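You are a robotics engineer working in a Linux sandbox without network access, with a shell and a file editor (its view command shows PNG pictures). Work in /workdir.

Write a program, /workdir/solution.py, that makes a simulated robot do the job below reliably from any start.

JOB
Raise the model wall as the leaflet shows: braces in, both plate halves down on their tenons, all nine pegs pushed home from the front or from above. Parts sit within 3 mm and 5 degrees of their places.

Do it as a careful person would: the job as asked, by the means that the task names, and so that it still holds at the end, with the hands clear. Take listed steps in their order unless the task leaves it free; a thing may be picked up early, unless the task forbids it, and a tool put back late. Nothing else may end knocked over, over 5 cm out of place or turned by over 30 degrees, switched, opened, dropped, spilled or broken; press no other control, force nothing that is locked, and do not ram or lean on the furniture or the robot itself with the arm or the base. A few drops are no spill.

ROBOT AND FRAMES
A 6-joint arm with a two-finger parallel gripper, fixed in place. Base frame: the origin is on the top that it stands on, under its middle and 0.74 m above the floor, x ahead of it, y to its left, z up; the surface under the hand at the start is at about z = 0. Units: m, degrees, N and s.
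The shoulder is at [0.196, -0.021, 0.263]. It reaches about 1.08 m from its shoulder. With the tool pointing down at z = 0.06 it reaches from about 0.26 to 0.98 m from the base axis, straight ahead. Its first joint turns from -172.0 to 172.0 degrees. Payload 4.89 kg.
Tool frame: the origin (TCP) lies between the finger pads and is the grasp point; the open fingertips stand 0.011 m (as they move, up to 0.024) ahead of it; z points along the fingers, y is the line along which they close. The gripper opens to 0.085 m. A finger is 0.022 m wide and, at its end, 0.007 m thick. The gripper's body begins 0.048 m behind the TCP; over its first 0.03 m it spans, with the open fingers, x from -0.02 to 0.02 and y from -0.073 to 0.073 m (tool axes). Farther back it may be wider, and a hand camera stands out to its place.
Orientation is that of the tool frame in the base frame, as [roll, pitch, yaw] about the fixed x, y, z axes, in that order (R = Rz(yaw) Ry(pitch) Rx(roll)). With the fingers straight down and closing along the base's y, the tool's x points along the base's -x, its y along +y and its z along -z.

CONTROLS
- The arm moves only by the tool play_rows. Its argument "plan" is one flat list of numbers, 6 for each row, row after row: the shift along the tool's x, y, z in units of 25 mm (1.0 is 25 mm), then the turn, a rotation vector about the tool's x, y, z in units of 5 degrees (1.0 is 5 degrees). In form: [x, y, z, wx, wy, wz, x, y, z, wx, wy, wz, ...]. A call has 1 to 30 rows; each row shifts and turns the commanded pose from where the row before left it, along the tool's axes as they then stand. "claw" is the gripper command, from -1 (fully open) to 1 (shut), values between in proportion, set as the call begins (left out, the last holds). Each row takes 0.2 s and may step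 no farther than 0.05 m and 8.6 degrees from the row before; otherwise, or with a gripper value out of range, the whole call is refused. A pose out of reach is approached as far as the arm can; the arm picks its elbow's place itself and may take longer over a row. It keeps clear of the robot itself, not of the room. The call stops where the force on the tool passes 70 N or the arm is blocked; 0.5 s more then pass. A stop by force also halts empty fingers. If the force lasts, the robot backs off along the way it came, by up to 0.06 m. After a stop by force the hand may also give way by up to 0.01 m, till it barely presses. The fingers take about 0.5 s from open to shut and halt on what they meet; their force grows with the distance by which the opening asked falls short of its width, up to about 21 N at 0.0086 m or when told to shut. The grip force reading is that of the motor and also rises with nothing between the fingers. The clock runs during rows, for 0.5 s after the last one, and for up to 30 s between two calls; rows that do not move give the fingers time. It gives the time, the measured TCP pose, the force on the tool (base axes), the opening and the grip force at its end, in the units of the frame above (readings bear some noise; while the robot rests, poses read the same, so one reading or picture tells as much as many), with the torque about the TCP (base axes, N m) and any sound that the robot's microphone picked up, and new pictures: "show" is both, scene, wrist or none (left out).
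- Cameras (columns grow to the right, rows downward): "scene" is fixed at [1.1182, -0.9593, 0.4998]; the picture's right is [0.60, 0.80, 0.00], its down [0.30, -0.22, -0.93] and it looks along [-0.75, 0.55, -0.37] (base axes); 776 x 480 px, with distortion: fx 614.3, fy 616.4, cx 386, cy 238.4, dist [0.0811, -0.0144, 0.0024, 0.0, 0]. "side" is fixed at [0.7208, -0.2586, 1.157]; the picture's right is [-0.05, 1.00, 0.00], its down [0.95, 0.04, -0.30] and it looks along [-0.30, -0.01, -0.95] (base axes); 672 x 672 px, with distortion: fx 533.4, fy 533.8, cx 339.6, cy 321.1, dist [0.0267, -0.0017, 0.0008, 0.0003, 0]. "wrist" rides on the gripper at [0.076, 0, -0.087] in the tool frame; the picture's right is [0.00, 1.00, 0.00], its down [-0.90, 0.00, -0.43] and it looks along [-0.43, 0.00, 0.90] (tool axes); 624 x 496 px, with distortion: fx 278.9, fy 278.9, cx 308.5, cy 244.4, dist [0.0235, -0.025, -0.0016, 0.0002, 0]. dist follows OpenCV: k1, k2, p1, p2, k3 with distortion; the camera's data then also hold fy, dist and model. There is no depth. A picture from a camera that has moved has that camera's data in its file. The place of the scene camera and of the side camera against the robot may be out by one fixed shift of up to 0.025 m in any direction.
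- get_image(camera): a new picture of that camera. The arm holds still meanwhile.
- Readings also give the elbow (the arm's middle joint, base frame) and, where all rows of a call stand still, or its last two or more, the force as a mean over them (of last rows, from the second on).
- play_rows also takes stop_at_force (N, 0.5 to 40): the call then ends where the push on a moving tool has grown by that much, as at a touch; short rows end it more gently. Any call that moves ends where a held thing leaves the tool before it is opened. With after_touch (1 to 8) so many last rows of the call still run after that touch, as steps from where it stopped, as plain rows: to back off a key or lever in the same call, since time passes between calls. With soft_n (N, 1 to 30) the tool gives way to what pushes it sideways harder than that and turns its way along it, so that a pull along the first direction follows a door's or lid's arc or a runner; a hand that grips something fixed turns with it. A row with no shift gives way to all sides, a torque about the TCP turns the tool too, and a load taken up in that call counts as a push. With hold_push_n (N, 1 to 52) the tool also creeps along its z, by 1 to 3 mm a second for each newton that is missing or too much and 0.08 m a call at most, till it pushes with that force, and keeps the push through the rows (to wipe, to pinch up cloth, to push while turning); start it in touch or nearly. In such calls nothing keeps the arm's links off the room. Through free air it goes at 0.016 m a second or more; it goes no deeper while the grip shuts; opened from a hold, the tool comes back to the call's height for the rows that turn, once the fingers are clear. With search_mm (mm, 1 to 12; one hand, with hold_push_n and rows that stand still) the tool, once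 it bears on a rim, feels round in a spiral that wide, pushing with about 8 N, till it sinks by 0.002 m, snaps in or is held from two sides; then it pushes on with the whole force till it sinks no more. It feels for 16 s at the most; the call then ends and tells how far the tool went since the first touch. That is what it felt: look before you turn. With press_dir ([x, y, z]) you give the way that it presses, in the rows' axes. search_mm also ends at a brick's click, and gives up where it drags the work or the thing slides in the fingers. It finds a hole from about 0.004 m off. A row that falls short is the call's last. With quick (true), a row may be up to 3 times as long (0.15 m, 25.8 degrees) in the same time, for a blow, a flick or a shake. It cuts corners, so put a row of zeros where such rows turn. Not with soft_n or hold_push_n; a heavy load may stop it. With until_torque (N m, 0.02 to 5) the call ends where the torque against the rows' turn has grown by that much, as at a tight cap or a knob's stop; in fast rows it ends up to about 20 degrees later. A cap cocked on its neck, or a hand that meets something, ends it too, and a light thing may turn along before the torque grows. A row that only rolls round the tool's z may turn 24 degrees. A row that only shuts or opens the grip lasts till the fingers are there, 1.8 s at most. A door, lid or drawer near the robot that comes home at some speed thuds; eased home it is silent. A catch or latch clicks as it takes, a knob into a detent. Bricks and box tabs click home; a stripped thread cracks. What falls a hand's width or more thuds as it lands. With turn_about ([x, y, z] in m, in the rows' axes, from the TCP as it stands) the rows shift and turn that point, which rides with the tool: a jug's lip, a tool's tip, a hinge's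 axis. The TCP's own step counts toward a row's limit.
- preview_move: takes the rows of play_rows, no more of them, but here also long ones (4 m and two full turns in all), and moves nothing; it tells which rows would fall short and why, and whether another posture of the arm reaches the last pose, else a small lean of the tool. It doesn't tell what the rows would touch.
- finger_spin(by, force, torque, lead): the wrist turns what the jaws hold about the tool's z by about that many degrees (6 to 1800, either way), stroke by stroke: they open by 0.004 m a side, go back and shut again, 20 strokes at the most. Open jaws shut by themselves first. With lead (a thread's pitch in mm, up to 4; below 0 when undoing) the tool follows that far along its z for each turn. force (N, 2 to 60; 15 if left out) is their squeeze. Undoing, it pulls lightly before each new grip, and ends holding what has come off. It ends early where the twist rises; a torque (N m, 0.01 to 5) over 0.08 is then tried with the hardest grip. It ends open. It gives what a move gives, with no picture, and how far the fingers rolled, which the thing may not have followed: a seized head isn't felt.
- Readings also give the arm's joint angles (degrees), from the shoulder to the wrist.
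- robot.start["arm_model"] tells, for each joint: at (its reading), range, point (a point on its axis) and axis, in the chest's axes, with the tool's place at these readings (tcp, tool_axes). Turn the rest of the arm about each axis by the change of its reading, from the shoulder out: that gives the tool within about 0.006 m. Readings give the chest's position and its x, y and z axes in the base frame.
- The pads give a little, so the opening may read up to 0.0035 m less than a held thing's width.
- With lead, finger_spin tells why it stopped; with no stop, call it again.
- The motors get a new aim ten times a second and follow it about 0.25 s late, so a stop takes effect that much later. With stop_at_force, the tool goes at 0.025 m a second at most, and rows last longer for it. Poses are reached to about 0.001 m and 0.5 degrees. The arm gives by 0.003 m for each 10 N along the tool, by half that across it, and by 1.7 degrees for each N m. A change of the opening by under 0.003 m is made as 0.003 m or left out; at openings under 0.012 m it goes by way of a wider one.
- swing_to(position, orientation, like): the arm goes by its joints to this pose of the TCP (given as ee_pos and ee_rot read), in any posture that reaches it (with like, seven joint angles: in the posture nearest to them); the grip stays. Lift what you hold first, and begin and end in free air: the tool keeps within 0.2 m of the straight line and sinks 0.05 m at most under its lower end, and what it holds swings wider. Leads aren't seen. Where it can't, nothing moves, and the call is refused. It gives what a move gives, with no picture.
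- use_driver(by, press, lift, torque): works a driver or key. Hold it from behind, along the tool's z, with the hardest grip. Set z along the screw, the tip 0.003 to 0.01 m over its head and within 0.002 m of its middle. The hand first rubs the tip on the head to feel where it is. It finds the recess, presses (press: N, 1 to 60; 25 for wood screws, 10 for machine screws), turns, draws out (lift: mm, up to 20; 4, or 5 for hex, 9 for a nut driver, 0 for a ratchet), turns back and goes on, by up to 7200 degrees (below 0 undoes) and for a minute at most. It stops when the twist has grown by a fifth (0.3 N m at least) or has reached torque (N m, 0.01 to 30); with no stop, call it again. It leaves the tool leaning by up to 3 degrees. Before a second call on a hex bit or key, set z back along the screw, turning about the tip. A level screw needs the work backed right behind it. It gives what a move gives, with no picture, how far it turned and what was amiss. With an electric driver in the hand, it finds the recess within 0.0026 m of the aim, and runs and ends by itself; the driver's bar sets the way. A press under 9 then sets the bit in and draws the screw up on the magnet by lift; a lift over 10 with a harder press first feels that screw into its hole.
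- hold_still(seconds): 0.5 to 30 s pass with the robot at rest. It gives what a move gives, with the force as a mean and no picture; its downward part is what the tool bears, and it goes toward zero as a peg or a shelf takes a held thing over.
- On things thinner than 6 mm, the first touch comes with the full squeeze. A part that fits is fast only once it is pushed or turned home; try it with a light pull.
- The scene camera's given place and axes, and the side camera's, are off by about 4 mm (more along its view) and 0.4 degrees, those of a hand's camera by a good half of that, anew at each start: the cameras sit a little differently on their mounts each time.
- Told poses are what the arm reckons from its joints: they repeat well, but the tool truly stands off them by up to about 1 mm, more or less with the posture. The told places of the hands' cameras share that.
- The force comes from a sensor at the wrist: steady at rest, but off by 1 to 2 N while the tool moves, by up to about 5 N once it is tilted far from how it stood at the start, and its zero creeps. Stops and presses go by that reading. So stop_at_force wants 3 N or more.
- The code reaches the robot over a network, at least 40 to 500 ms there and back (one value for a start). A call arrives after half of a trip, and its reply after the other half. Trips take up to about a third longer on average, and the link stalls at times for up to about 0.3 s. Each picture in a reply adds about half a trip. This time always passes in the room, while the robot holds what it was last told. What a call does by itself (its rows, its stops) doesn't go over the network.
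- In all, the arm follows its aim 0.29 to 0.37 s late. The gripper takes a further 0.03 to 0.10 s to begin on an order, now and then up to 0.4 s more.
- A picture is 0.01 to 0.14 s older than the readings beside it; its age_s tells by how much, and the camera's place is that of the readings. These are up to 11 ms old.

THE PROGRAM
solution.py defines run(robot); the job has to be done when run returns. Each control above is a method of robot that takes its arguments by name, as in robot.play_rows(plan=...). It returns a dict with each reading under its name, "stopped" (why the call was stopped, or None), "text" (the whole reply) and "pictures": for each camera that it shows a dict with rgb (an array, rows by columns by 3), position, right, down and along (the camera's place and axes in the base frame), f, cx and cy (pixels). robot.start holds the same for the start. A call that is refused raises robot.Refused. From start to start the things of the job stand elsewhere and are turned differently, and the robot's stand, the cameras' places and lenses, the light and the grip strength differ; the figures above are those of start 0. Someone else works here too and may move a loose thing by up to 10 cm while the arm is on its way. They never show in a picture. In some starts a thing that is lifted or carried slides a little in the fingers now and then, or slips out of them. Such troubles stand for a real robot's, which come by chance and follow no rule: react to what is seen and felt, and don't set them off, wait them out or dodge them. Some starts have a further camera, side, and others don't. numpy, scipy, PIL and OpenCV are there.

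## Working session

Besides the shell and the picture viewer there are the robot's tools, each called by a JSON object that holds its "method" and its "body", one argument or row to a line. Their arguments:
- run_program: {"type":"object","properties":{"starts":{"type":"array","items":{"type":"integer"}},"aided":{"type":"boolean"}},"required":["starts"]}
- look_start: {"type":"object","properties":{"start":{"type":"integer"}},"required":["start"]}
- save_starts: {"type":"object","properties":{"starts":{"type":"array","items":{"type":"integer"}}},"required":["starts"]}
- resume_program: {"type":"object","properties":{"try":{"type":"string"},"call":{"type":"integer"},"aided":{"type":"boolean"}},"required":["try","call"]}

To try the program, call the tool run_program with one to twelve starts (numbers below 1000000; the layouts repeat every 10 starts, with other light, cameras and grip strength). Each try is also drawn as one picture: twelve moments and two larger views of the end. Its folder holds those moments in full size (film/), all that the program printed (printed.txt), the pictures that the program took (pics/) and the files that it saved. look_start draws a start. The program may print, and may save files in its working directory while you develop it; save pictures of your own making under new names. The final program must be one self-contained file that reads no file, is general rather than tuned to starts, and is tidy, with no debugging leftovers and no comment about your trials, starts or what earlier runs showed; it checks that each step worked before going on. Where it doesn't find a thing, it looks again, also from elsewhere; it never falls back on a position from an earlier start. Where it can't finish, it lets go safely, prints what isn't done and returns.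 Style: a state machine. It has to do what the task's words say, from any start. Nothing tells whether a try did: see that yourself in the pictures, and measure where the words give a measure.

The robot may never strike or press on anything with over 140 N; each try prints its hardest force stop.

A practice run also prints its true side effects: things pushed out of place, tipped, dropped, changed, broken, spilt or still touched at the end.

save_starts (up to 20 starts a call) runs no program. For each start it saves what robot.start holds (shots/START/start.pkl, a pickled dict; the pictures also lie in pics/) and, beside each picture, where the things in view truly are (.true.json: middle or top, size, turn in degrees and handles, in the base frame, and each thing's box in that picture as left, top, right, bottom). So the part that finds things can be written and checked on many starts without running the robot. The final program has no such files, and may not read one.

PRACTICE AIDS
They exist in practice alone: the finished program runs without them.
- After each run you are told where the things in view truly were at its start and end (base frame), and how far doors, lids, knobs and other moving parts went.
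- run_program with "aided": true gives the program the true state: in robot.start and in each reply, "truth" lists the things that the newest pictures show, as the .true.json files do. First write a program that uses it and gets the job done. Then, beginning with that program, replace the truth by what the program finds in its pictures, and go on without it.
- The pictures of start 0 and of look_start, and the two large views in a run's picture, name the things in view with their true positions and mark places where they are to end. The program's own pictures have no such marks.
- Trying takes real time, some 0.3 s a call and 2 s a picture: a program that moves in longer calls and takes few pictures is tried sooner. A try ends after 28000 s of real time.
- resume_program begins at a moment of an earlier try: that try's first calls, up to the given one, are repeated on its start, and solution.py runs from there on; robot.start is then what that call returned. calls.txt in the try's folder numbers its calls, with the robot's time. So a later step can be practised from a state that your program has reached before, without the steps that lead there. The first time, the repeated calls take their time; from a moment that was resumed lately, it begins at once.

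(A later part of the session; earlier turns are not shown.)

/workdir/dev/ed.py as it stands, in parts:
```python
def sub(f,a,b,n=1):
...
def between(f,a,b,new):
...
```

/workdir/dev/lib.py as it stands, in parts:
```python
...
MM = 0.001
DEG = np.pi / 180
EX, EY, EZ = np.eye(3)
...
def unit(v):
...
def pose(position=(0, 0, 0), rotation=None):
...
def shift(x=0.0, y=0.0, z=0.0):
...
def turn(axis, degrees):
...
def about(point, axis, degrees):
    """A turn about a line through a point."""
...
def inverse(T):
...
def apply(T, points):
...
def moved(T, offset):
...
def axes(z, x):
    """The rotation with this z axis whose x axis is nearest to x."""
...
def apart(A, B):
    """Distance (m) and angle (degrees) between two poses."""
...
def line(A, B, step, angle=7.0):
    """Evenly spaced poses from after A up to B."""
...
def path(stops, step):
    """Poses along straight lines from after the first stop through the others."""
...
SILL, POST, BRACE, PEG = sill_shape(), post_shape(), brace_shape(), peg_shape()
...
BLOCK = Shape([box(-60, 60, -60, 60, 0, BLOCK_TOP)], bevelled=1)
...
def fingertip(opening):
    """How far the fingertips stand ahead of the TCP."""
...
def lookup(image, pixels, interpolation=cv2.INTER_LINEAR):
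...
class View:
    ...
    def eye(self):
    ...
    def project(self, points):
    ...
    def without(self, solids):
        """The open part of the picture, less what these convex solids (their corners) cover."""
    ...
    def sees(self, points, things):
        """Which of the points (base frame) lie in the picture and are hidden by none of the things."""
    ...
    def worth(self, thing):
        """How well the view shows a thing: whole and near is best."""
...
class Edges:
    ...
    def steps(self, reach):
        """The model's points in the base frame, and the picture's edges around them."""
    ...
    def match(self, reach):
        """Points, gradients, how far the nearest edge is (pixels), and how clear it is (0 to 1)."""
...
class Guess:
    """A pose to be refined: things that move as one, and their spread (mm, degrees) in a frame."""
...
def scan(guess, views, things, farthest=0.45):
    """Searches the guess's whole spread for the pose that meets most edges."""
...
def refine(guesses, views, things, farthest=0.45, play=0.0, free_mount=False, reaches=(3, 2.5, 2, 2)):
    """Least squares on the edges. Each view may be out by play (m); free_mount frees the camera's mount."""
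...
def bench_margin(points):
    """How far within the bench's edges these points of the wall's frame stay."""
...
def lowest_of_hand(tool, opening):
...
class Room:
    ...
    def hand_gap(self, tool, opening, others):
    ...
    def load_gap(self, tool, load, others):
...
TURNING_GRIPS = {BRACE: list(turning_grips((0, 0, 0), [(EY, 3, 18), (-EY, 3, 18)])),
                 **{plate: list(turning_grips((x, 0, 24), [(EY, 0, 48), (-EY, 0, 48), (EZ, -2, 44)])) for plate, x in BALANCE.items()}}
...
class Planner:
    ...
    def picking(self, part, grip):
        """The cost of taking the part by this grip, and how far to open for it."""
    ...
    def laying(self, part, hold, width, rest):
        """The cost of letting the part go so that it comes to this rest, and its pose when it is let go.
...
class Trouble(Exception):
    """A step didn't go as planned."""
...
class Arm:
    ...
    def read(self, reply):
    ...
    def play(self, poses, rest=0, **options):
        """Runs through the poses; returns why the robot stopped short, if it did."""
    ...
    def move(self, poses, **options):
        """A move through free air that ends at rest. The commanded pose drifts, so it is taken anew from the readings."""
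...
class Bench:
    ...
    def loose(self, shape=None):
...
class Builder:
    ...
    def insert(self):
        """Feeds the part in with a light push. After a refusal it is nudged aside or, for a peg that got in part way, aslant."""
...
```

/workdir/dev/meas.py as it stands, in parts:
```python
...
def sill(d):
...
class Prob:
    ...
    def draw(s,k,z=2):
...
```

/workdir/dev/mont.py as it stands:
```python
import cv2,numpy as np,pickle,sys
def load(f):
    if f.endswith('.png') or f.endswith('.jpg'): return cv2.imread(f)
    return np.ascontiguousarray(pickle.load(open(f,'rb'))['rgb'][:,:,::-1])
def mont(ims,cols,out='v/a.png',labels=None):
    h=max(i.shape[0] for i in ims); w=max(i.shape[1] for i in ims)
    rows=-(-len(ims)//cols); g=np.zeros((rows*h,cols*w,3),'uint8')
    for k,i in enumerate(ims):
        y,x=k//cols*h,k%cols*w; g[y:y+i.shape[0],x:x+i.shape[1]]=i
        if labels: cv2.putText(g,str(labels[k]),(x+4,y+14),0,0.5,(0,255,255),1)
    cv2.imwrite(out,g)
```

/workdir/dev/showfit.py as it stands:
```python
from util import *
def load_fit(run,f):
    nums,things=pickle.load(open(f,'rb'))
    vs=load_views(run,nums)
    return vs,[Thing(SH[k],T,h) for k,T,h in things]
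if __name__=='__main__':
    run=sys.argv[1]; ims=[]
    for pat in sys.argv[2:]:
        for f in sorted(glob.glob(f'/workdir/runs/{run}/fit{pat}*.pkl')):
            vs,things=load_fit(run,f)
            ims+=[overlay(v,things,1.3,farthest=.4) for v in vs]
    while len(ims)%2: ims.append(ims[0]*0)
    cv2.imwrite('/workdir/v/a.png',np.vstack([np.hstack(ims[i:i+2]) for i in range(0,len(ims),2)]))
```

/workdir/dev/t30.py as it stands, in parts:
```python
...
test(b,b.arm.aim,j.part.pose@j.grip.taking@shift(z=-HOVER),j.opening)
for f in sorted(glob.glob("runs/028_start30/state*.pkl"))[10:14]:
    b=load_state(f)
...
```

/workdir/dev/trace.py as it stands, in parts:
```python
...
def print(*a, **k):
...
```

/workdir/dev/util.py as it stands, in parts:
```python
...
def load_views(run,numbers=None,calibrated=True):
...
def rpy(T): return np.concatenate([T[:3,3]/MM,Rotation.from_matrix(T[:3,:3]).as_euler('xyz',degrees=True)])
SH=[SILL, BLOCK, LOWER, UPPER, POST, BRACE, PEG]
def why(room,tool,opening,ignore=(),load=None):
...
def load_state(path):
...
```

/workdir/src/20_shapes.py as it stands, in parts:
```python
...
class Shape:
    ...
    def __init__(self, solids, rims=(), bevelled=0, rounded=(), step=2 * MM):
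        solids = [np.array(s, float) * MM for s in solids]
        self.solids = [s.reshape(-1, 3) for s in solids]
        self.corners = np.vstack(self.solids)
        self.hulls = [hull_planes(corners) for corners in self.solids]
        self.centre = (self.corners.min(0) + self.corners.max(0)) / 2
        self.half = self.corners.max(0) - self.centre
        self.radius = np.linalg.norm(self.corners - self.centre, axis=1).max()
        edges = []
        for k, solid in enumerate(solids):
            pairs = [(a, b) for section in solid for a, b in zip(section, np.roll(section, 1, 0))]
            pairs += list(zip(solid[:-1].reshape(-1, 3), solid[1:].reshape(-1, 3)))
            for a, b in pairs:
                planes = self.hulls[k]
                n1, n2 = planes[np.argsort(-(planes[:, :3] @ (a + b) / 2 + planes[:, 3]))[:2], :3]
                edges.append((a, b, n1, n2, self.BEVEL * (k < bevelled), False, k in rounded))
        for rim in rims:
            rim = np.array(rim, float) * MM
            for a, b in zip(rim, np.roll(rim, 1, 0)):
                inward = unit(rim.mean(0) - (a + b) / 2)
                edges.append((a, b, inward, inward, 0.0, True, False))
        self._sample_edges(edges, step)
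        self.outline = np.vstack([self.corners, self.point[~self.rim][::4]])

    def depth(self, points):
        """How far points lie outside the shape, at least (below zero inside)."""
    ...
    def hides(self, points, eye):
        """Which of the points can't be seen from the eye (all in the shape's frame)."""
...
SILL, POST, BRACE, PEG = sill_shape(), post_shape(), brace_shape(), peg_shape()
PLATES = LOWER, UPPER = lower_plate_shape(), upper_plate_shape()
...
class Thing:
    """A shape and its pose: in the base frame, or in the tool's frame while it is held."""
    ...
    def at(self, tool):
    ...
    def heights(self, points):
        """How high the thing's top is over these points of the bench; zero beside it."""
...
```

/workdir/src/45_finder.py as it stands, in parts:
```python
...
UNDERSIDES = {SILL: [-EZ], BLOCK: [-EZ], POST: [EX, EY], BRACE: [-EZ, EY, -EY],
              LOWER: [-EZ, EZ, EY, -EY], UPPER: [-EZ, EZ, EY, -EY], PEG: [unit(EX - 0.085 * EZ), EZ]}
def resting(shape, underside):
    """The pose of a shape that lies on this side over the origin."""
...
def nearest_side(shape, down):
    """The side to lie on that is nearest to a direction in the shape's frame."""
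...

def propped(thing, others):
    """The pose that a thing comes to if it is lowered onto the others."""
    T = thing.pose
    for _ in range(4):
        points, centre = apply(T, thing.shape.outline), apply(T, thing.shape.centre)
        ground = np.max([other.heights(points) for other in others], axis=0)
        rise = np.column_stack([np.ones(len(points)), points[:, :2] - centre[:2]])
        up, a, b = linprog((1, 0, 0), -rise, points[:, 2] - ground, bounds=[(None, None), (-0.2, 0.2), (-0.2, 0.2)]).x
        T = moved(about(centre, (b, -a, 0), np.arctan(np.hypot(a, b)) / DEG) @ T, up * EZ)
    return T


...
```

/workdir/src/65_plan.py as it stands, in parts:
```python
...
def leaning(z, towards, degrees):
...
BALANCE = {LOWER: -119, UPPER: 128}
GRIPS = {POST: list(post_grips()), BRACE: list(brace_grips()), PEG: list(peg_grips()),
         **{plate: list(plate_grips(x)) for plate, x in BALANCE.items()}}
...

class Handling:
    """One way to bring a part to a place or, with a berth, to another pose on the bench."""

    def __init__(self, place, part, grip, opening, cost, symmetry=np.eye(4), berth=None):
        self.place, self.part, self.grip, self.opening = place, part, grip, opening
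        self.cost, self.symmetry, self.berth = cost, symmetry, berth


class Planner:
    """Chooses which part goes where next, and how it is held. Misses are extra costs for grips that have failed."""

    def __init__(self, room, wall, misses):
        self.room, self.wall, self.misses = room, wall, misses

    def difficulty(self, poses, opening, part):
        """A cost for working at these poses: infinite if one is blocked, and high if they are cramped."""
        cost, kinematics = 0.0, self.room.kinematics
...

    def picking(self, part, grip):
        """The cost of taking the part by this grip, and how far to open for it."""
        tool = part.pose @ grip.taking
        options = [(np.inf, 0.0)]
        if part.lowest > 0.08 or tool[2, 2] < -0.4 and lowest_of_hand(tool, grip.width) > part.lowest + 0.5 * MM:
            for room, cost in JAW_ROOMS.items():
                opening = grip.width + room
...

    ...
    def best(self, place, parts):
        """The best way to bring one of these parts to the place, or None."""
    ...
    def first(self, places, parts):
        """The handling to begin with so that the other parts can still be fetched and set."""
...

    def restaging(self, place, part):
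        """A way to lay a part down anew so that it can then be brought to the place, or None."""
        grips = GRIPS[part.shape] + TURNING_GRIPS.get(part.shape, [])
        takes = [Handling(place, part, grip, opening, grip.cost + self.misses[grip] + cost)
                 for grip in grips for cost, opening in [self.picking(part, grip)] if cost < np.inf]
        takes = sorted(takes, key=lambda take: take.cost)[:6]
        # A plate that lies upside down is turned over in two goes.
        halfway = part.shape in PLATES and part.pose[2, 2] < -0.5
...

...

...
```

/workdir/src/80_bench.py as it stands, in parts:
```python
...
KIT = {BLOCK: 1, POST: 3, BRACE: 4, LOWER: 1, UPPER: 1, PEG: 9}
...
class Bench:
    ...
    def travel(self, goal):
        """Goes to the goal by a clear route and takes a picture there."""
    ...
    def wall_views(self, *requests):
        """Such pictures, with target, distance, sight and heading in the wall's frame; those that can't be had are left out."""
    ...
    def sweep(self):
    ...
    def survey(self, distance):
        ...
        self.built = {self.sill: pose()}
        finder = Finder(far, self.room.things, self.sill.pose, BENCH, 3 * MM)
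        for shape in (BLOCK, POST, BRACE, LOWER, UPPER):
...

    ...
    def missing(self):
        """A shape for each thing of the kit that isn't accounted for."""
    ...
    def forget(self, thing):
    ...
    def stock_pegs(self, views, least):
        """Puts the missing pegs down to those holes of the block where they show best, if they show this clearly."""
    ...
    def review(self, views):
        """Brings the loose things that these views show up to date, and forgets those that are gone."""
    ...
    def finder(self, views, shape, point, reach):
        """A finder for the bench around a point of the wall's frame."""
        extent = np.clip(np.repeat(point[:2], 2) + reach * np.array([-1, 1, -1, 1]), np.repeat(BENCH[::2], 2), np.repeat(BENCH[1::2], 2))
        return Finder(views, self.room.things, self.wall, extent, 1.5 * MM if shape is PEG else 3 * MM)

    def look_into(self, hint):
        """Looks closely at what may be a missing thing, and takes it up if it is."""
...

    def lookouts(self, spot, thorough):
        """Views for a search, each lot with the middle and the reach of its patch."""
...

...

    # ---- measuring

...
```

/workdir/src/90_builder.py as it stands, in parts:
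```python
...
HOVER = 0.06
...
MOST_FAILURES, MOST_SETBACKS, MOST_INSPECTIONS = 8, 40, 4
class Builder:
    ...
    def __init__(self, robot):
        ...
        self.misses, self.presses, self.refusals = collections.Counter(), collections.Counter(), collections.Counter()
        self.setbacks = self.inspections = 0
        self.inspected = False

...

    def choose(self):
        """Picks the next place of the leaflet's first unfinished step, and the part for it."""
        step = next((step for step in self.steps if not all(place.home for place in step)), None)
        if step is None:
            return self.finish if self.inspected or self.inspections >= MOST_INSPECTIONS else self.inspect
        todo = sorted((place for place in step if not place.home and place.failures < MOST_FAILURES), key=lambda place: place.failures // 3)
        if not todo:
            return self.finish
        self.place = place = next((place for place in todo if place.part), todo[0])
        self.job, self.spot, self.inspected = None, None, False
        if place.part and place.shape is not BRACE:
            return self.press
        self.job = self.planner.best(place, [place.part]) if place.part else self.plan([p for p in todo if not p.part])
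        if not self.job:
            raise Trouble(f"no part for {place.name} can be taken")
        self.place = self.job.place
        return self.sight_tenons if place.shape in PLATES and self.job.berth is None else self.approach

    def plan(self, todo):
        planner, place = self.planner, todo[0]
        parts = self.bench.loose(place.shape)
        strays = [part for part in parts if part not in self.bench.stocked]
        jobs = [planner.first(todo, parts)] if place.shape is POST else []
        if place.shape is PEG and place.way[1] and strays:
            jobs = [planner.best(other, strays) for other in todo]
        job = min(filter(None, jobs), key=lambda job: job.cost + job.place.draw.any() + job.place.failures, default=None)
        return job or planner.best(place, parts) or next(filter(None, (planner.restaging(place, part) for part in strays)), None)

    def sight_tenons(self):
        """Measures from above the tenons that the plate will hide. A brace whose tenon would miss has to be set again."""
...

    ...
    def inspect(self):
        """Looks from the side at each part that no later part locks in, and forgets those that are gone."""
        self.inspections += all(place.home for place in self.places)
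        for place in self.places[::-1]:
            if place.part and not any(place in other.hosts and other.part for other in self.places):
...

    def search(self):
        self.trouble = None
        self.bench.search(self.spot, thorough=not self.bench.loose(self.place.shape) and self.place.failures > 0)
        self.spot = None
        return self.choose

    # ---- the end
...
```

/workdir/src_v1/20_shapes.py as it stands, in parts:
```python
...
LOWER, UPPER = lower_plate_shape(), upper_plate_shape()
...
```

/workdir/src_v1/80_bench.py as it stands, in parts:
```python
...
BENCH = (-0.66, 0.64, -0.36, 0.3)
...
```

```bash
cd /workdir && export OMP_NUM_THREADS=1 OPENBLAS_NUM_THREADS=1 && python3 - <<'E'
import sys; sys.path.insert(0,'dev')
from util import *
b=load_state('runs/030_start42/state0241.pkl'); W=b.bench.wall; pl=b.planner; room=b.room
N=['sill','block','lower','upper','post','brace','peg']
for t in b.bench.loose():
    if t.shape is not PEG: print(N[SH.index(t.shape)], rpy(inverse(W)@t.pose).round())
part=b.bench.loose(LOWER)[0]; place=b.steps[2][0]
takes=[]
for g in TURNING_GRIPS[LOWER]:
    tool=part.pose@g.taking
    if tool[2,2]<-.4: c=pl.picking(part,g); print(c,why(room,tool,g.width+.009,[part]), room.hand_gap(tool,g.width+.009,[part])); takes+=[g]*(c[0]<np.inf)
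rests=list(pl.rests(part,[-EZ])); print(len(rests))
for r in rests[:12]:
    print(rpy(inverse(W)@r).round(),[round(pl.laying(part,g.pose,g.width,r)[0],1) for g in takes])
E
```

```text
block [408.   5.  -0.  -0.  -0. 178.]
upper [-439.  -74.   -0.    1.   -0.  114.]
lower [-352. -114.   22.   90.    0.  -75.]
(inf, 0.0) ([-79, 48, 84, 132, 90, 86], np.float64(-5.2), [(np.float64(-5.2), 'hand-upper'), (np.float64(25.9), 'hand-block')]) 0.004499999999942883
(inf, 0.0) ([-86, 48, 85, 130, 71, 78], np.float64(-37.5), [(np.float64(-37.5), 'arm-leaflet'), (np.float64(-4.9), 'hand-upper')]) 0.004499999999941107
(inf, 0.0) ([-72, 51, 81, 131, 110, 93], np.float64(-8.0), [(np.float64(-8.0), 'hand-upper'), (np.float64(22.0), 'hand-block')]) 0.004499999999941107
(inf, 0.0) ([-79, 48, 84, 132, 90, -94], np.float64(-5.2), [(np.float64(-5.2), 'hand-upper'), (np.float64(25.9), 'hand-block')]) 0.004499999999942883
(inf, 0.0) ([-86, 48, 85, 130, 71, -102], np.float64(-37.5), [(np.float64(-37.5), 'arm-leaflet'), (np.float64(-4.9), 'hand-upper')]) 0.004499999999941107
(inf, 0.0) ([-72, 51, 81, 131, 110, -87], np.float64(-8.0), [(np.float64(-8.0), 'hand-upper'), (np.float64(22.0), 'hand-block')]) 0.004499999999941107
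20
[-198. -200.    0.    0.    0.  180.] []
[  -2. -200.   -0.   -0.    0.   -0.] []
[-198. -140.    0.    0.    0.  180.] []
[  -2. -140.    0.   -0.    0.   -0.] []
[ -48. -200.    0.    0.    0.  180.] []
[ 148. -200.    0.   -0.    0.   -0.] []
[ -48. -140.    0.    0.    0.  180.] []
[ 148. -140.   -0.   -0.    0.   -0.] []
[-348. -200.    0.    0.    0.  180.] []
[-152. -200.    0.   -0.    0.   -0.] []
[ 102. -200.   -0.    0.    0.  180.] []
[ 298. -200.    0.   -0.    0.   -0.] []
```

```bash
cd /workdir && export OMP_NUM_THREADS=1 OPENBLAS_NUM_THREADS=1 && python3 - <<'E'
import sys; sys.path.insert(0,'dev')
from util import *
ims=[]
for run,n in (('030_start41',141),('030_start41',144),('030_start41',132),('030_start43',None),('030_start45',None),('030_start48',None),('028_start30',105),('030_start42',56)):
    if n is None:
        t=open(f'runs/{run}/trace.txt').read(); i=t.index('approach [peg 3]'); n=int(t[i:].split('v[')[1].split(']')[0])
    ims.append(load_views(run,[n])[0].image[:,:,::-1].astype(np.uint8))
cv2.imwrite('v/a.png',cv2.resize(np.vstack([np.hstack(ims[:4]),np.hstack(ims[4:])]),None,fx=.75,fy=.75,interpolation=cv2.INTER_AREA))
E
```

```text
(no output)
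```

View /workdir/v/a.png

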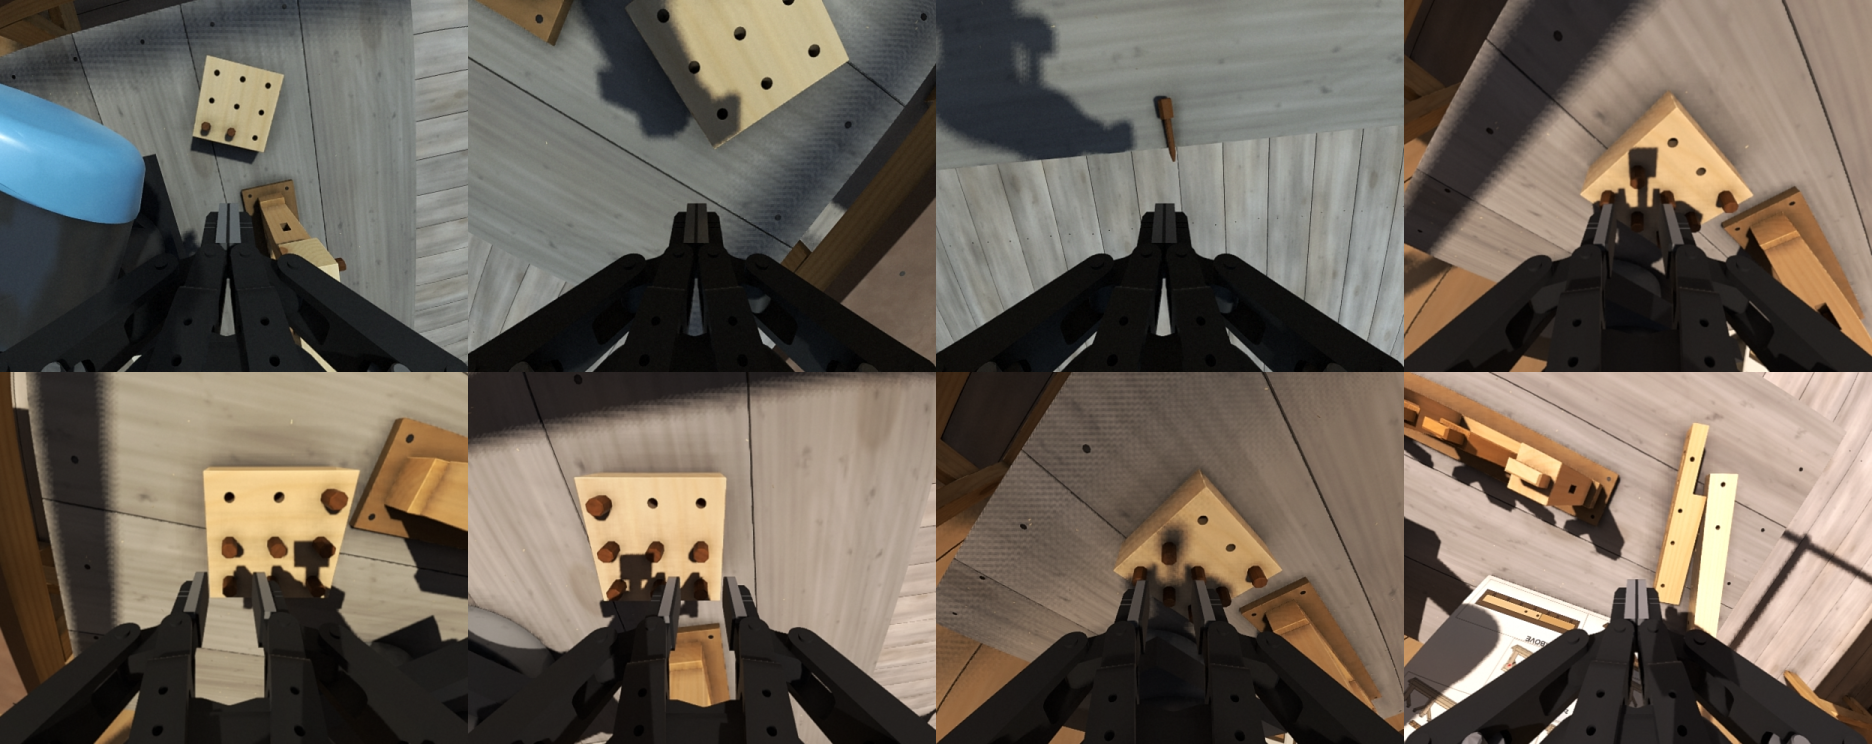

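```bash
cd /workdir && export OMP_NUM_THREADS=1 OPENBLAS_NUM_THREADS=1 && cat > dev/colours.py <<'E'
from util import *
from showfit import load_fit
import re
def feats(img):
    c=np.log(-np.log(1-(cv2.GaussianBlur(img,(0,0),.7)+8)/275))
    return np.dstack([c[...,0]-c[...,1],c[...,1]-c[...,2],c.mean(2)])
for run in sys.argv[1:]:
    t=open(f'/workdir/runs/{run}/trace.txt').read()
    ns=[int(m) for m in re.findall(r'fit block v\[(\d+)\]',t)][:7]
    acc=collections.defaultdict(list)
    for n in ns:
        vs,things=load_fit(run,f'/workdir/runs/{run}/fit{n:03d}_x.pkl'); v=vs[0]; F=feats(v.image); W=things[0].pose
        rng=np.random.default_rng(0)
        def add(name,P):
            P=P[v.sees(P,things)]
            if len(P): acc[name].append(lookup(F,v.project(P)))
        U=rng.uniform(-1,1,(600,3))
        for th in things:
            if th.shape is PEG and not th.held:
                add('pegtop',apply(th.pose,U[:30]*(.0035,.0035,0)+(0,0,.0182)))
                a=rng.uniform(0,7,60); add('pegside',apply(th.pose,np.column_stack([.0071*np.cos(a),.0071*np.sin(a),rng.uniform(.004,.015,60)])))
            if th.shape is BLOCK:
                add('block',apply(th.pose,U*(.055,.055,0)+(0,0,.0502))); add('bench',apply(th.pose,U*(.15,.15,0)+(0,0,.0002)))
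        add('ledge',apply(W,U*(.03,.046,0)+(.25,0,.0122))); add('sill',apply(W,U*(.06,.018,0)+(.2,0,.0442)))
    print(run); g=np.median(np.vstack(acc['bench']),0)
    for k,x in acc.items():
        x=np.vstack(x)-g; print('  %-8s'%k,len(x),*[np.percentile(x[:,i],[10,50,90]).round(2) for i in range(3)])
E
python3 dev/colours.py 030_start41 030_start43 030_start45 030_start48 028_start30
```

```text
030_start41
  block    3023 [0.08 0.18 0.21] [0.05 0.36 0.4 ] [-1.02  0.36  0.58]
  bench    2330 [-0.03  0.    0.02] [-0.11  0.    0.02] [-0.67  0.    0.21]
  pegtop   1170 [0.31 0.47 0.51] [0.24 0.43 0.48] [-1.72 -0.83 -0.74]
  pegside  1607 [0.19 0.28 0.43] [0.17 0.33 0.45] [-1.88 -1.09 -0.13]
  ledge    1379 [0.24 0.29 0.32] [0.31 0.38 0.41] [-1.02 -0.48 -0.28]
  sill     998 [0.14 0.29 0.34] [0.16 0.49 0.55] [-1.28  0.02  0.28]
030_start43
  block    3127 [0.01 0.27 0.46] [0.01 0.38 0.44] [-1.4   0.45  0.72]
  bench    2291 [-0.1   0.    0.02] [-0.17  0.    0.02] [-1.49  0.    0.19]
  pegtop   829 [0.23 0.39 0.49] [0.19 0.4  0.46] [-2.13 -1.21 -0.88]
  pegside  1150 [0.09 0.24 0.39] [0.07 0.3  0.47] [-2.2  -1.56 -0.19]
  ledge    2330 [0.19 0.28 0.33] [0.28 0.36 0.4 ] [-2.2  -0.56 -0.35]
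  sill     180 [0.35 0.4  0.47] [0.43 0.48 0.55] [-0.33 -0.15  0.21]
030_start45
  block    3346 [0.14 0.3  0.42] [0.13 0.37 0.44] [-1.66  0.4   0.63]
  bench    2170 [-0.02 -0.    0.02] [-0.04  0.    0.02] [-0.56  0.    0.15]
  pegtop   912 [0.36 0.53 0.57] [0.22 0.41 0.44] [-2.43 -1.08 -0.98]
  pegside  1218 [0.18 0.28 0.43] [0.11 0.3  0.42] [-2.15 -1.46 -0.27]
  ledge    2066 [0.22 0.33 0.37] [0.17 0.36 0.4 ] [-2.55 -0.67 -0.45]
  sill     146 [0.34 0.38 0.43] [0.44 0.49 0.55] [-0.49 -0.29 -0.16]
030_start48
  block    3353 [0.13 0.21 0.26] [0.12 0.31 0.35] [-1.57  0.44  0.57]
  bench    2504 [-0.03  0.    0.02] [-0.12  0.    0.02] [-1.65  0.    0.18]
  pegtop   1176 [0.36 0.56 0.59] [0.26 0.47 0.51] [-2.29 -0.93 -0.85]
  pegside  1498 [0.18 0.29 0.44] [0.16 0.32 0.46] [-2.11 -1.34 -0.07]
  ledge    1611 [0.22 0.33 0.35] [0.23 0.42 0.47] [-2.29 -0.53 -0.36]
  sill     81 [0.2  0.34 0.38] [0.28 0.55 0.58] [-2.33 -0.18 -0.07]
028_start30
  block    3035 [0.02 0.19 0.23] [0.03 0.35 0.39] [-0.89  0.43  0.6 ]
  bench    2816 [-0.04  0.    0.02] [-0.06  0.    0.03] [-0.54 -0.    0.23]
  pegtop   1059 [0.25 0.42 0.46] [0.22 0.38 0.45] [-1.61 -0.75 -0.65]
  pegside  1409 [0.13 0.24 0.37] [0.09 0.31 0.46] [-1.77 -0.95 -0.01]
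  ledge    1805 [0.17 0.27 0.31] [0.27 0.37 0.39] [-1.8  -0.45 -0.24]
  sill     128 [0.3  0.35 0.37] [0.4  0.45 0.49] [-0.26 -0.1   0.3 ]
```

```bash
cd /workdir && rm -rf src_v2 && cp -r src src_v2 && export OMP_NUM_THREADS=1 OPENBLAS_NUM_THREADS=1 && python3 - <<'E'
import sys; sys.path.insert(0,'dev')
from ed import *
sub('20_shapes.py','''        self.outline = np.vstack([self.corners, self.point[~self.rim][::4]])
''','''        self.outline = np.vstack([self.corners, self.point[~self.rim][::4]])
        self.core = np.vstack([solid.mean(0) + s * (solid - solid.mean(0)) for solid in self.solids for s in (0, 0.3, 0.6)])
''')
between('45_finder.py','def propped(',None,'''def flat(thing):
    """The pose that a thing comes to if it is lowered onto the bare bench."""
    down = thing.pose[:3, :3] @ nearest_side(thing.shape, -thing.pose[2, :3])
    T = about(thing.centre, np.cross(down, -EZ), np.arccos(np.clip(-down[2], -1, 1)) / DEG) @ thing.pose
    return moved(T, -Thing(thing.shape, T).lowest * EZ)


def propped(thing, others):
    """The pose that a thing comes to if it is lowered onto the others."""
    T = thing.pose
    for _ in range(6):
        points, centre = apply(T, thing.shape.outline), apply(T, thing.shape.centre)
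        ground = np.max([other.heights(points) for other in others], axis=0)
        rise = np.column_stack([np.ones(len(points)), points[:, :2] - centre[:2]])
        up, a, b = linprog((1, 0, 0), -rise, points[:, 2] - ground, bounds=[(None, None), (-0.12, 0.12), (-0.12, 0.12)]).x
        T = moved(about(centre, (b, -a, 0), np.arctan(np.hypot(a, b)) / DEG) @ T, up * EZ)
    return T


def overlap(a, b, share=0.2):
    """Whether two things would take up the same room."""
    def sunk(a, b):
        return (b.shape.depth(apply(inverse(b.pose) @ a.pose, a.shape.core)) < 0).mean()

    return not (a.held or b.held) and max(sunk(a, b), sunk(b, a)) > share


def log_colours(view):
    """The camera flattens highlights; this undoes that."""
    return np.log(-np.log(1 - (cv2.GaussianBlur(view.image, (0, 0), 0.7) + 8) / 275))


class Finder:
    """Searches a patch of the bench for wood of a given outline, then tries the edges there."""

    def __init__(self, views, known, frame, extent, cell=3 * MM):
        self.views, self.known, self.beds, self.frame, self.cell = views, [], [], frame, cell
        x0, x1, y0, y1 = extent
        self.grid = np.stack(np.meshgrid(np.arange(x0, x1, cell), np.arange(y0, y1, cell), [0.0]), -1)[:, :, 0]
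        tones = [np.dstack([colour[..., :2].mean(2) - colour[..., 2], colour.mean(2)]) for colour in map(log_colours, views)]
        bare = np.concatenate([layer[np.isfinite(layer[..., 0])] for layer in self.layers(self.masked(tones, known), 0.0)] + [[(0, 0)]])
        grey, light = np.percentile(bare[:, 0], 40), np.percentile(bare[:, 1], 65)
        # Wood is yellower than the grey bench, or else lighter.
        self.maps = [np.clip((t[..., 0] - grey + 0.3 * np.maximum(t[..., 1] - light, 0) - 0.19) / 0.13, -1, 1).astype(np.float32) for t in tones]
        self.pass_over(known)

    def masked(self, maps, things):
        """The maps without what these things or the hand cover."""
        maps = [values.copy() for values in maps]
        for view, values in zip(self.views, maps):
            values[view.without([apply(thing.at(view.tool), solid) for thing in things for solid in thing.shape.solids]) == 0] = np.nan
        return maps

    def pass_over(self, things):
        self.known += things
        self.maps = self.masked(self.maps, things)

    def layers(self, maps, height):
        """What each view shows over the patch at this height."""
        points = apply(self.frame, self.grid + height * EZ)
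        for view, values in zip(self.views, maps):
            pixels = view.project(points)
            pixels[apply(inverse(view.eye), points)[..., 2] < 0.03] = 0
            for bed in self.beds:
                back = inverse(bed.pose)
                pixels[bed.shape.hides(apply(back, points.reshape(-1, 3)), apply(back, view.eye[:3, 3])).reshape(points.shape[:2])] = 0
            yield lookup(values, pixels)

    def matches(self, shape, underside):
        """Scores and poses where the shape's cross-section fits what all views show to be wood."""
        rest = resting(shape, underside)
        top = apply(rest, shape.corners)[:, 2].max()
        height = top * {SILL: 0.2, LOWER: 0.45, PEG: 0.4}.get(shape, 0.7)
        wood = np.nan_to_num(np.fmin.reduce(list(self.layers(self.maps, height)))).astype(np.float32)
        half = int((shape.radius + 0.012) / self.cell) + 1
        across = np.arange(-half, half + 1) * self.cell
        outside = shape.depth(apply(inverse(rest), np.stack(np.meshgrid(across, across, [height]), -1)[:, :, 0]))
        inner, band = outside <= 0, (outside > 2 * MM) & (outside < 10 * MM)
        kernel = (0.55 * inner / inner.sum() - 0.45 * band / band.sum()).astype(np.float32)
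        yaws = np.arange(0, 360, 3 if shape.radius > 0.14 else 6)
        scores = np.array([cv2.filter2D(wood, -1, cv2.warpAffine(kernel, cv2.getRotationMatrix2D((half, half), -float(yaw), 1),
                                                                kernel.shape), borderType=cv2.BORDER_CONSTANT) for yaw in yaws])
        found, gap = [], int(max(0.015, 0.3 * shape.radius) / self.cell)
        while len(found) < 14 and scores.max() > 0.15:
            k, row, column = np.unravel_index(scores.argmax(), scores.shape)
            found.append((scores.max(), self.frame @ pose(self.grid[row, column]) @ turn(EZ, yaws[k]) @ rest))
            scores[np.abs((yaws - yaws[k] + 180) % 360 - 180) < 25, max(row - gap, 0):row + gap, max(column - gap, 0):column + gap] = 0
        return found

    def wooden(self, thing):
        """Whether the views show enough of the thing's place, and wood there."""
        solids = thing.shape.solids
        points = apply(thing.pose, np.vstack([np.linspace(s.mean(0), s.mean(0) + 0.7 * (s - s.mean(0)), 4).reshape(-1, 3) for s in solids]))
        values = np.array([np.where(view.sees(points, self.known), lookup(values, view.project(points)), np.nan)
                           for view, values in zip(self.views, self.maps)])
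        return np.isfinite(values).any(0).mean() > 0.25 and np.nanmean(values) > 0

    def fit(self, shape, T, tilt=0.3):
        thing = Thing(shape, T)
        guess = Guess([thing], pose(thing.centre), (4, 4, 1.5 + tilt / 2, tilt, tilt, min(6, 0.2 / shape.radius)))
        views = sorted(self.views, key=lambda view: -view.worth(thing))[:3]
        scan(guess, views, self.known, farthest=1.2)
        refine([guess], views, self.known, farthest=1.2, play=1.5 * MM)
        sound = guess.samples > 30 and self.wooden(thing) and not any(overlap(thing, other, 0.1) for other in self.known)
        return guess.support * sound, thing

    def fits(self, shape, T, fallen):
        """The fits for a match: lying flat and, if it may have fallen there, on what it would touch."""
        thing = Thing(shape, T)
        if not any(overlap(thing, other) for other in self.known):
            yield self.fit(shape, T, tilt=2 if shape is PEG else 0.3)
        low = [other for other in self.known if not other.held and other.centre[2] < 0.07]
        thing.pose = propped(thing, low) if fallen else T
        distance, degrees = apart(T, thing.pose)
        if (distance > 2 * MM or degrees > 4) and not any(overlap(thing, other) for other in self.known):
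            yield self.fit(shape, thing.pose, tilt=4)

    def find(self, shape, count=1, fallen=False, least=0.66):
        """Up to count things of this shape, the clearest first; fallen ones may lie on any side."""
        matches = [m for side in UNDERSIDES[shape][:None if fallen else 1] for m in self.matches(shape, side)]
        fits = ((support, score, thing) for score, T in sorted(matches, key=lambda match: -match[0])
                for support, thing in self.fits(shape, T, fallen))
        found = []
        for support, _, thing in sorted(itertools.islice(fits, (20 if fallen else 6) + 2 * count), key=lambda fit: -fit[0] - 0.3 * fit[1]):
            if support > least and len(found) < count and not any(overlap(thing, other) for other in found):
                found.append(thing)
        return found


class PegFinder(Finder):
    """A peg can lie wholly on the sill or the block, where it only shows by being darker and redder."""

    def __init__(self, views, known, frame, extent):
        super().__init__(views, known, frame, extent, 1.5 * MM)
        points = apply(frame, self.grid).reshape(-1, 3)
        self.grid[..., 2] = np.max([bed.heights(points) for bed in self.beds], axis=0).reshape(self.grid.shape[:2])

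    def pass_over(self, things):
        self.known += things
        self.beds += [thing for thing in things if thing.shape in (SILL, BLOCK)]
        for values, colour in zip(self.maps, map(log_colours, self.views)):
            ruddy = colour[..., 0] - colour[..., 1] - 0.25 * colour.mean(2)
            standing_out = cv2.morphologyEx(ruddy, cv2.MORPH_TOPHAT, cv2.getStructuringElement(cv2.MORPH_ELLIPSE, (27, 27)))
            np.minimum(values, np.clip((standing_out - 0.17) / 0.1, -1, 1), out=values)
        self.maps = self.masked(self.maps, [thing for thing in things if thing not in self.beds])
''')
sub('80_bench.py','finder = Finder(far, self.room.things, self.sill.pose, BENCH, 3 * MM)','finder = Finder(far, self.room.things, self.sill.pose, BENCH)')
sub('80_bench.py','''        return Finder(views, self.room.things, self.wall, extent, 1.5 * MM if shape is PEG else 3 * MM)''','''        return (PegFinder if shape is PEG else Finder)(views, self.room.things, self.wall, extent)''')
between('80_bench.py','    def lookouts(self','    # ---- measuring','''    def lookouts(self, spot, bearing):
        """Views for a search, each lot with the middle and the reach of its patch. With a bearing, all the bench is seen from near by."""
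        if spot is not None:
            spot = np.clip(apply(inverse(self.wall), spot), (BENCH[0], BENCH[2], 0), (BENCH[1], BENCH[3], 0))
            yield self.wall_views((spot, 0.4, -EZ, None)), spot, 0.3
        for block in self.loose(BLOCK) if PEG in self.missing() else ():
            point = apply(inverse(self.wall), block.centre)
            yield self.wall_views(*[(point, 0.25, slant * EX - EZ, None) for slant in (0.3, -0.3)]), point, 0.16
        if self.missing():
            yield self.sweep(), np.zeros(3), 1.0
        patches = [np.array([x, y, 0]) for y in (-0.13, 0.13) for x in np.linspace(-0.48, 0.48, 6)] if bearing is not None else []
        for point in sorted(patches, key=lambda point: 0 if spot is None else np.linalg.norm(point - spot)):
            if self.missing():
                yield self.wall_views((point, 0.3, 0.25 * leaning(EX, EY, bearing) - 2.5 * point[1] * EY - EZ, None)), point, 0.25

    def search(self, spot, bearing):
        """Looks for what is missing: around the spot, at the block, and over the whole bench."""
        for views, point, reach in self.lookouts(spot, bearing):
            self.review(views)
            if views and PEG in self.missing():
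                self.stock_pegs(views, 0.6)
            for shape in KIT:
                if views and shape in self.missing():
                    for hint in self.finder(views, shape, point, reach).find(shape, 3, fallen=True, least=0.45):
                        if shape in self.missing():
                            self.look_into(hint)

''')
# planner
between('65_plan.py','class Handling:','class Planner:','''class Handling:
    """One way to bring a part to a place or, with a berth, to another pose on the bench."""

    def __init__(self, place, part, grip, opening, cost, symmetry=np.eye(4), berth=None):
        self.place, self.part, self.grip, self.opening = place, part, grip, opening
        self.cost, self.symmetry, self.berth = cost, symmetry, berth


class Shove:
    """A push on a part by the shut fingertips: the tool's pose before it, and its shift."""

    def __init__(self, part, tool, stroke, cost):
        self.part, self.tool, self.stroke, self.cost = part, tool, stroke, cost


''')
sub('65_plan.py','''    def picking(self, part, grip):''','''    def uncovered(self, part):
        """Whether the part can go straight up."""
        others = [thing for thing in self.room.things if thing is not part and thing.shape is not BLOCK]
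        return all(self.room.load_gap(shift(z=up * MM), Thing(part.shape, part.pose, held=True), others) > -1.5 * MM for up in (8, 20, 40, 60))

    def picking(self, part, grip):''')
sub('65_plan.py','''        grips = GRIPS[part.shape] + TURNING_GRIPS.get(part.shape, [])
        takes = [Handling(place, part, grip, opening, grip.cost + self.misses[grip] + cost)
                 for grip in grips for cost, opening in [self.picking(part, grip)] if cost < np.inf]
        takes = sorted(takes, key=lambda take: take.cost)[:6]
''','''        takes = sorted(self.takes(place, part), key=lambda take: take.cost)[:6]
''')
sub('65_plan.py','''    def restaging(self, place, part):''','''    def takes(self, place, part):
        """The ways to pick a part up, wherever it is to go."""
        for grip in GRIPS[part.shape] + TURNING_GRIPS.get(part.shape, []):
            cost, opening = self.picking(part, grip)
            if cost < np.inf:
                yield Handling(place, part, grip, opening, grip.cost + self.misses[grip] + cost)

    def restaging(self, place, part):''')
s=open('src/65_plan.py').read()
s+='''
    def pushers(self, part, way, distance):
        """The ways to push a part this far, from behind its middle."""
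        middle, across = apply(part.pose, MIDDLES[part.shape] * MM), np.cross(EZ, way)
        for lean, x, aside in itertools.product((0, 20, -20), (way, -way, across, -across), (0, 6 * MM, -6 * MM)):
            tool = pose(middle + aside * across, axes(leaning(-EZ, across, lean), x)) @ shift(z=-fingertip(0))
            tool = moved(tool, (max(part.lowest + 2.5 * MM, middle[2] - 6 * MM) - lowest_of_hand(tool, 0)) * EZ)
            while (gap := self.room.hand_gap(tool, 0, [part])) < 3 * MM:
                tool = moved(tool, -(4 * MM - gap) * way)
            stroke = (distance + gap) * way
            cost = self.difficulty([moved(tool, s * stroke) for s in (0, 0.5, 1)] + [moved(tool, 0.06 * EZ)], 0, part)
            if cost < np.inf:
                yield Shove(part, tool, stroke, cost + abs(lean) / 40 + 50 * abs(aside))

    def shoving(self, place, part, rng):
        """A push after which a part could be picked up, or None. Chance varies it, as parts go astray when pushed."""
        lying, others = part.pose, [thing for thing in self.room.things + self.room.fixtures if thing is not part]
        length = unit(lying[:3, part.shape.half.argmax()] * (1, 1, 0) + 1e-6 * EX)

        def room_at(offset):
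            points = apply(moved(lying, offset), part.shape.outline)
            return self.room.gap(points, others), bench_margin(apply(inverse(self.wall), points))

        least = np.minimum(room_at(0.0), (0, 0.03)) - 2 * MM
        options = []
        for way in (leaning(length, np.cross(EZ, length), angle) for angle in range(0, 360, 30)):
            for distance in np.arange(1, 19) * 0.01:
                if (room_at(distance * way) < least).any():
                    break
                part.pose = moved(flat(Thing(part.shape, lying)), distance * way)
                roomy = distance > 0.025 and self.room.gap(apply(part.pose, part.shape.outline), others) > 0
                freed = roomy and next(self.takes(place, part), None)
                part.pose = lying
                if freed:
                    farther = distance + 0.015 * (room_at((distance + 0.015) * way) >= least).all()
                    options += [(shove.cost + 15 * distance + rng.uniform(), shove) for shove in itertools.islice(self.pushers(part, way, farther), 3)]
                    break
        return min(options, key=lambda option: option[0], default=(0, None))[1]
'''
open('src/65_plan.py','w').write(s)
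sub('65_plan.py','''GRIPS = {POST''','''MIDDLES = {POST: 70 * EZ, BRACE: 0 * EZ, PEG: 4 * EZ, **{plate: x * EX + 24 * EZ for plate, x in BALANCE.items()}}
GRIPS = {POST''')
# builder
between('90_builder.py','    def choose(self):','    def sight_tenons','''    def choose(self):
        """Picks the next place of the leaflet's first unfinished step, and the part for it."""
        step = next((step for step in self.steps if not all(place.home for place in step)), [])
        todo = sorted((place for place in step if not place.home and place.failures < MOST_FAILURES), key=lambda place: place.failures // 3)
        if not todo:
            return self.finish if self.inspected or self.inspections >= MOST_INSPECTIONS else self.inspect
        self.place = place = next((place for place in todo if place.part), todo[0])
        self.job, self.spot, self.inspected = None, None, False
        if place.part and place.shape is not BRACE:
            return self.press
        self.job = self.planner.best(place, [place.part]) if place.part else self.plan([p for p in todo if not p.part])
        if not self.job:
            return self.shove
        self.place = self.job.place
        return self.sight_tenons if place.shape in PLATES and self.job.berth is None else self.approach

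    def plan(self, todo):
        planner, place = self.planner, todo[0]
        parts = list(filter(planner.uncovered, self.bench.loose(place.shape)))
        strays = [part for part in parts if part not in self.bench.stocked]
        jobs = [planner.first(todo, parts)] if place.shape is POST else []
        if place.shape is PEG and place.way[1] and strays:
            jobs = [planner.best(other, strays) for other in todo]
        job = min(filter(None, jobs), key=lambda job: job.cost + job.place.draw.any() + job.place.failures, default=None)
        return job or planner.best(place, parts) or next(filter(None, (planner.restaging(place, part) for part in strays)), None)

''')
sub('90_builder.py','''    def search(self):
        self.trouble = None
        self.bench.search(self.spot, thorough=not self.bench.loose(self.place.shape) and self.place.failures > 0)
        self.spot = None
        return self.choose
''','''    def shove(self):
        """Pushes a part that can't be taken as it lies into the open. If that can't be done either, it is looked for anew."""
        arm, bench, place = self.arm, self.bench, self.place
        strays = [part for part in bench.loose(place.shape) if part not in bench.stocked]
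        shove = next(filter(None, (self.planner.shoving(place, part, self.chance) for part in strays)), None)
        if shove is None:
            for part in strays:
                self.spot = part.centre
                bench.forget(part)
            raise Trouble(f"no part for {place.name} can be taken")
        place.failures += 1
        self.spot = shove.part.centre
        arm.grip(0)
        bench.travel(moved(shove.tool, HOVER * EZ))
        if not arm.play(line(arm.aim, shove.tool, 5 * MM), rest=1, stop_at_force=6):
            arm.play(line(arm.aim, moved(shove.tool, shove.stroke), 5 * MM), rest=1, stop_at_force=15)
            self.spot = self.spot + arm.tool[:3, 3] - shove.tool[:3, 3]
        behind = moved(arm.aim, -3 * MM * unit(shove.stroke))
        bench.forget(shove.part)
        arm.move(path([arm.aim, behind, moved(behind, HOVER * EZ)], 0.01))
        return self.search

    def search(self):
        """Looks for what is missing; all over the bench only once for each loss, unless no work can go on without it."""
        bench = self.bench
        self.trouble = None
        thorough = len(bench.missing()) > self.lost or not bench.loose(self.place.shape)
        bench.search(self.spot, self.chance.uniform(0, 360) if thorough else None)
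        self.spot, self.lost = None, len(bench.missing())
        return self.choose
''')
sub('90_builder.py','''        self.setbacks = self.inspections = 0
''','''        self.setbacks = self.inspections = self.lost = 0
        self.chance = np.random.default_rng(0)
''')
sub('90_builder.py','''        self.inspections += all(place.home for place in self.places)
''','''        self.inspections += self.trouble is None
''')
E
./build.sh; python3 - <<'E'
import sys; sys.path.insert(0,'dev')
from util import *
from showfit import load_fit
b=load_state('runs/030_start42/state0241.pkl'); W=b.bench.wall; pl=b.planner
part=b.bench.loose(LOWER)[0]; place=b.steps[2][0]
t0=time.time(); s=pl.shoving(place,part,np.random.default_rng(0)); print(time.time()-t0, rpy(inverse(W)@s.tool).round(), W[:3,:3].T@s.stroke, s.cost)
part.pose=moved(part.pose,s.stroke); t0=time.time(); j=pl.restaging(place,part); print(time.time()-t0, j and (j.cost,rpy(inverse(W)@j.berth).round()))
for run,n in (('030_start41',121),('030_start41',131),('030_start41',133),('030_start41',141),('030_start41',145)):
    vs,things=load_fit(run,f'runs/{run}/fit{n:03d}_f.pkl')
    W=things[0].pose; known=[t for t in things if t.shape is not PEG or abs(t.pose[2,2])>.99 and t.pose[2,2]>0 or t.centre[2]>.15]
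    t0=time.time(); F=PegFinder(vs,known,W,BENCH); log={}; fit=F.fit
    def logged(*a,**k):
        s,t=fit(*a,**k); log[t]=s; return s,t
    F.fit=logged
    r=F.find(PEG,3,True,.45); print(n,[(rpy(inverse(W)@t.pose).round(),round(log[t],2)) for t in r],round(time.time()-t0,1))
E
```

```text
Traceback (most recent call last):
  File "<stdin>", line 6, in <module>
AttributeError: 'NoneType' object has no attribute 'tool'
```

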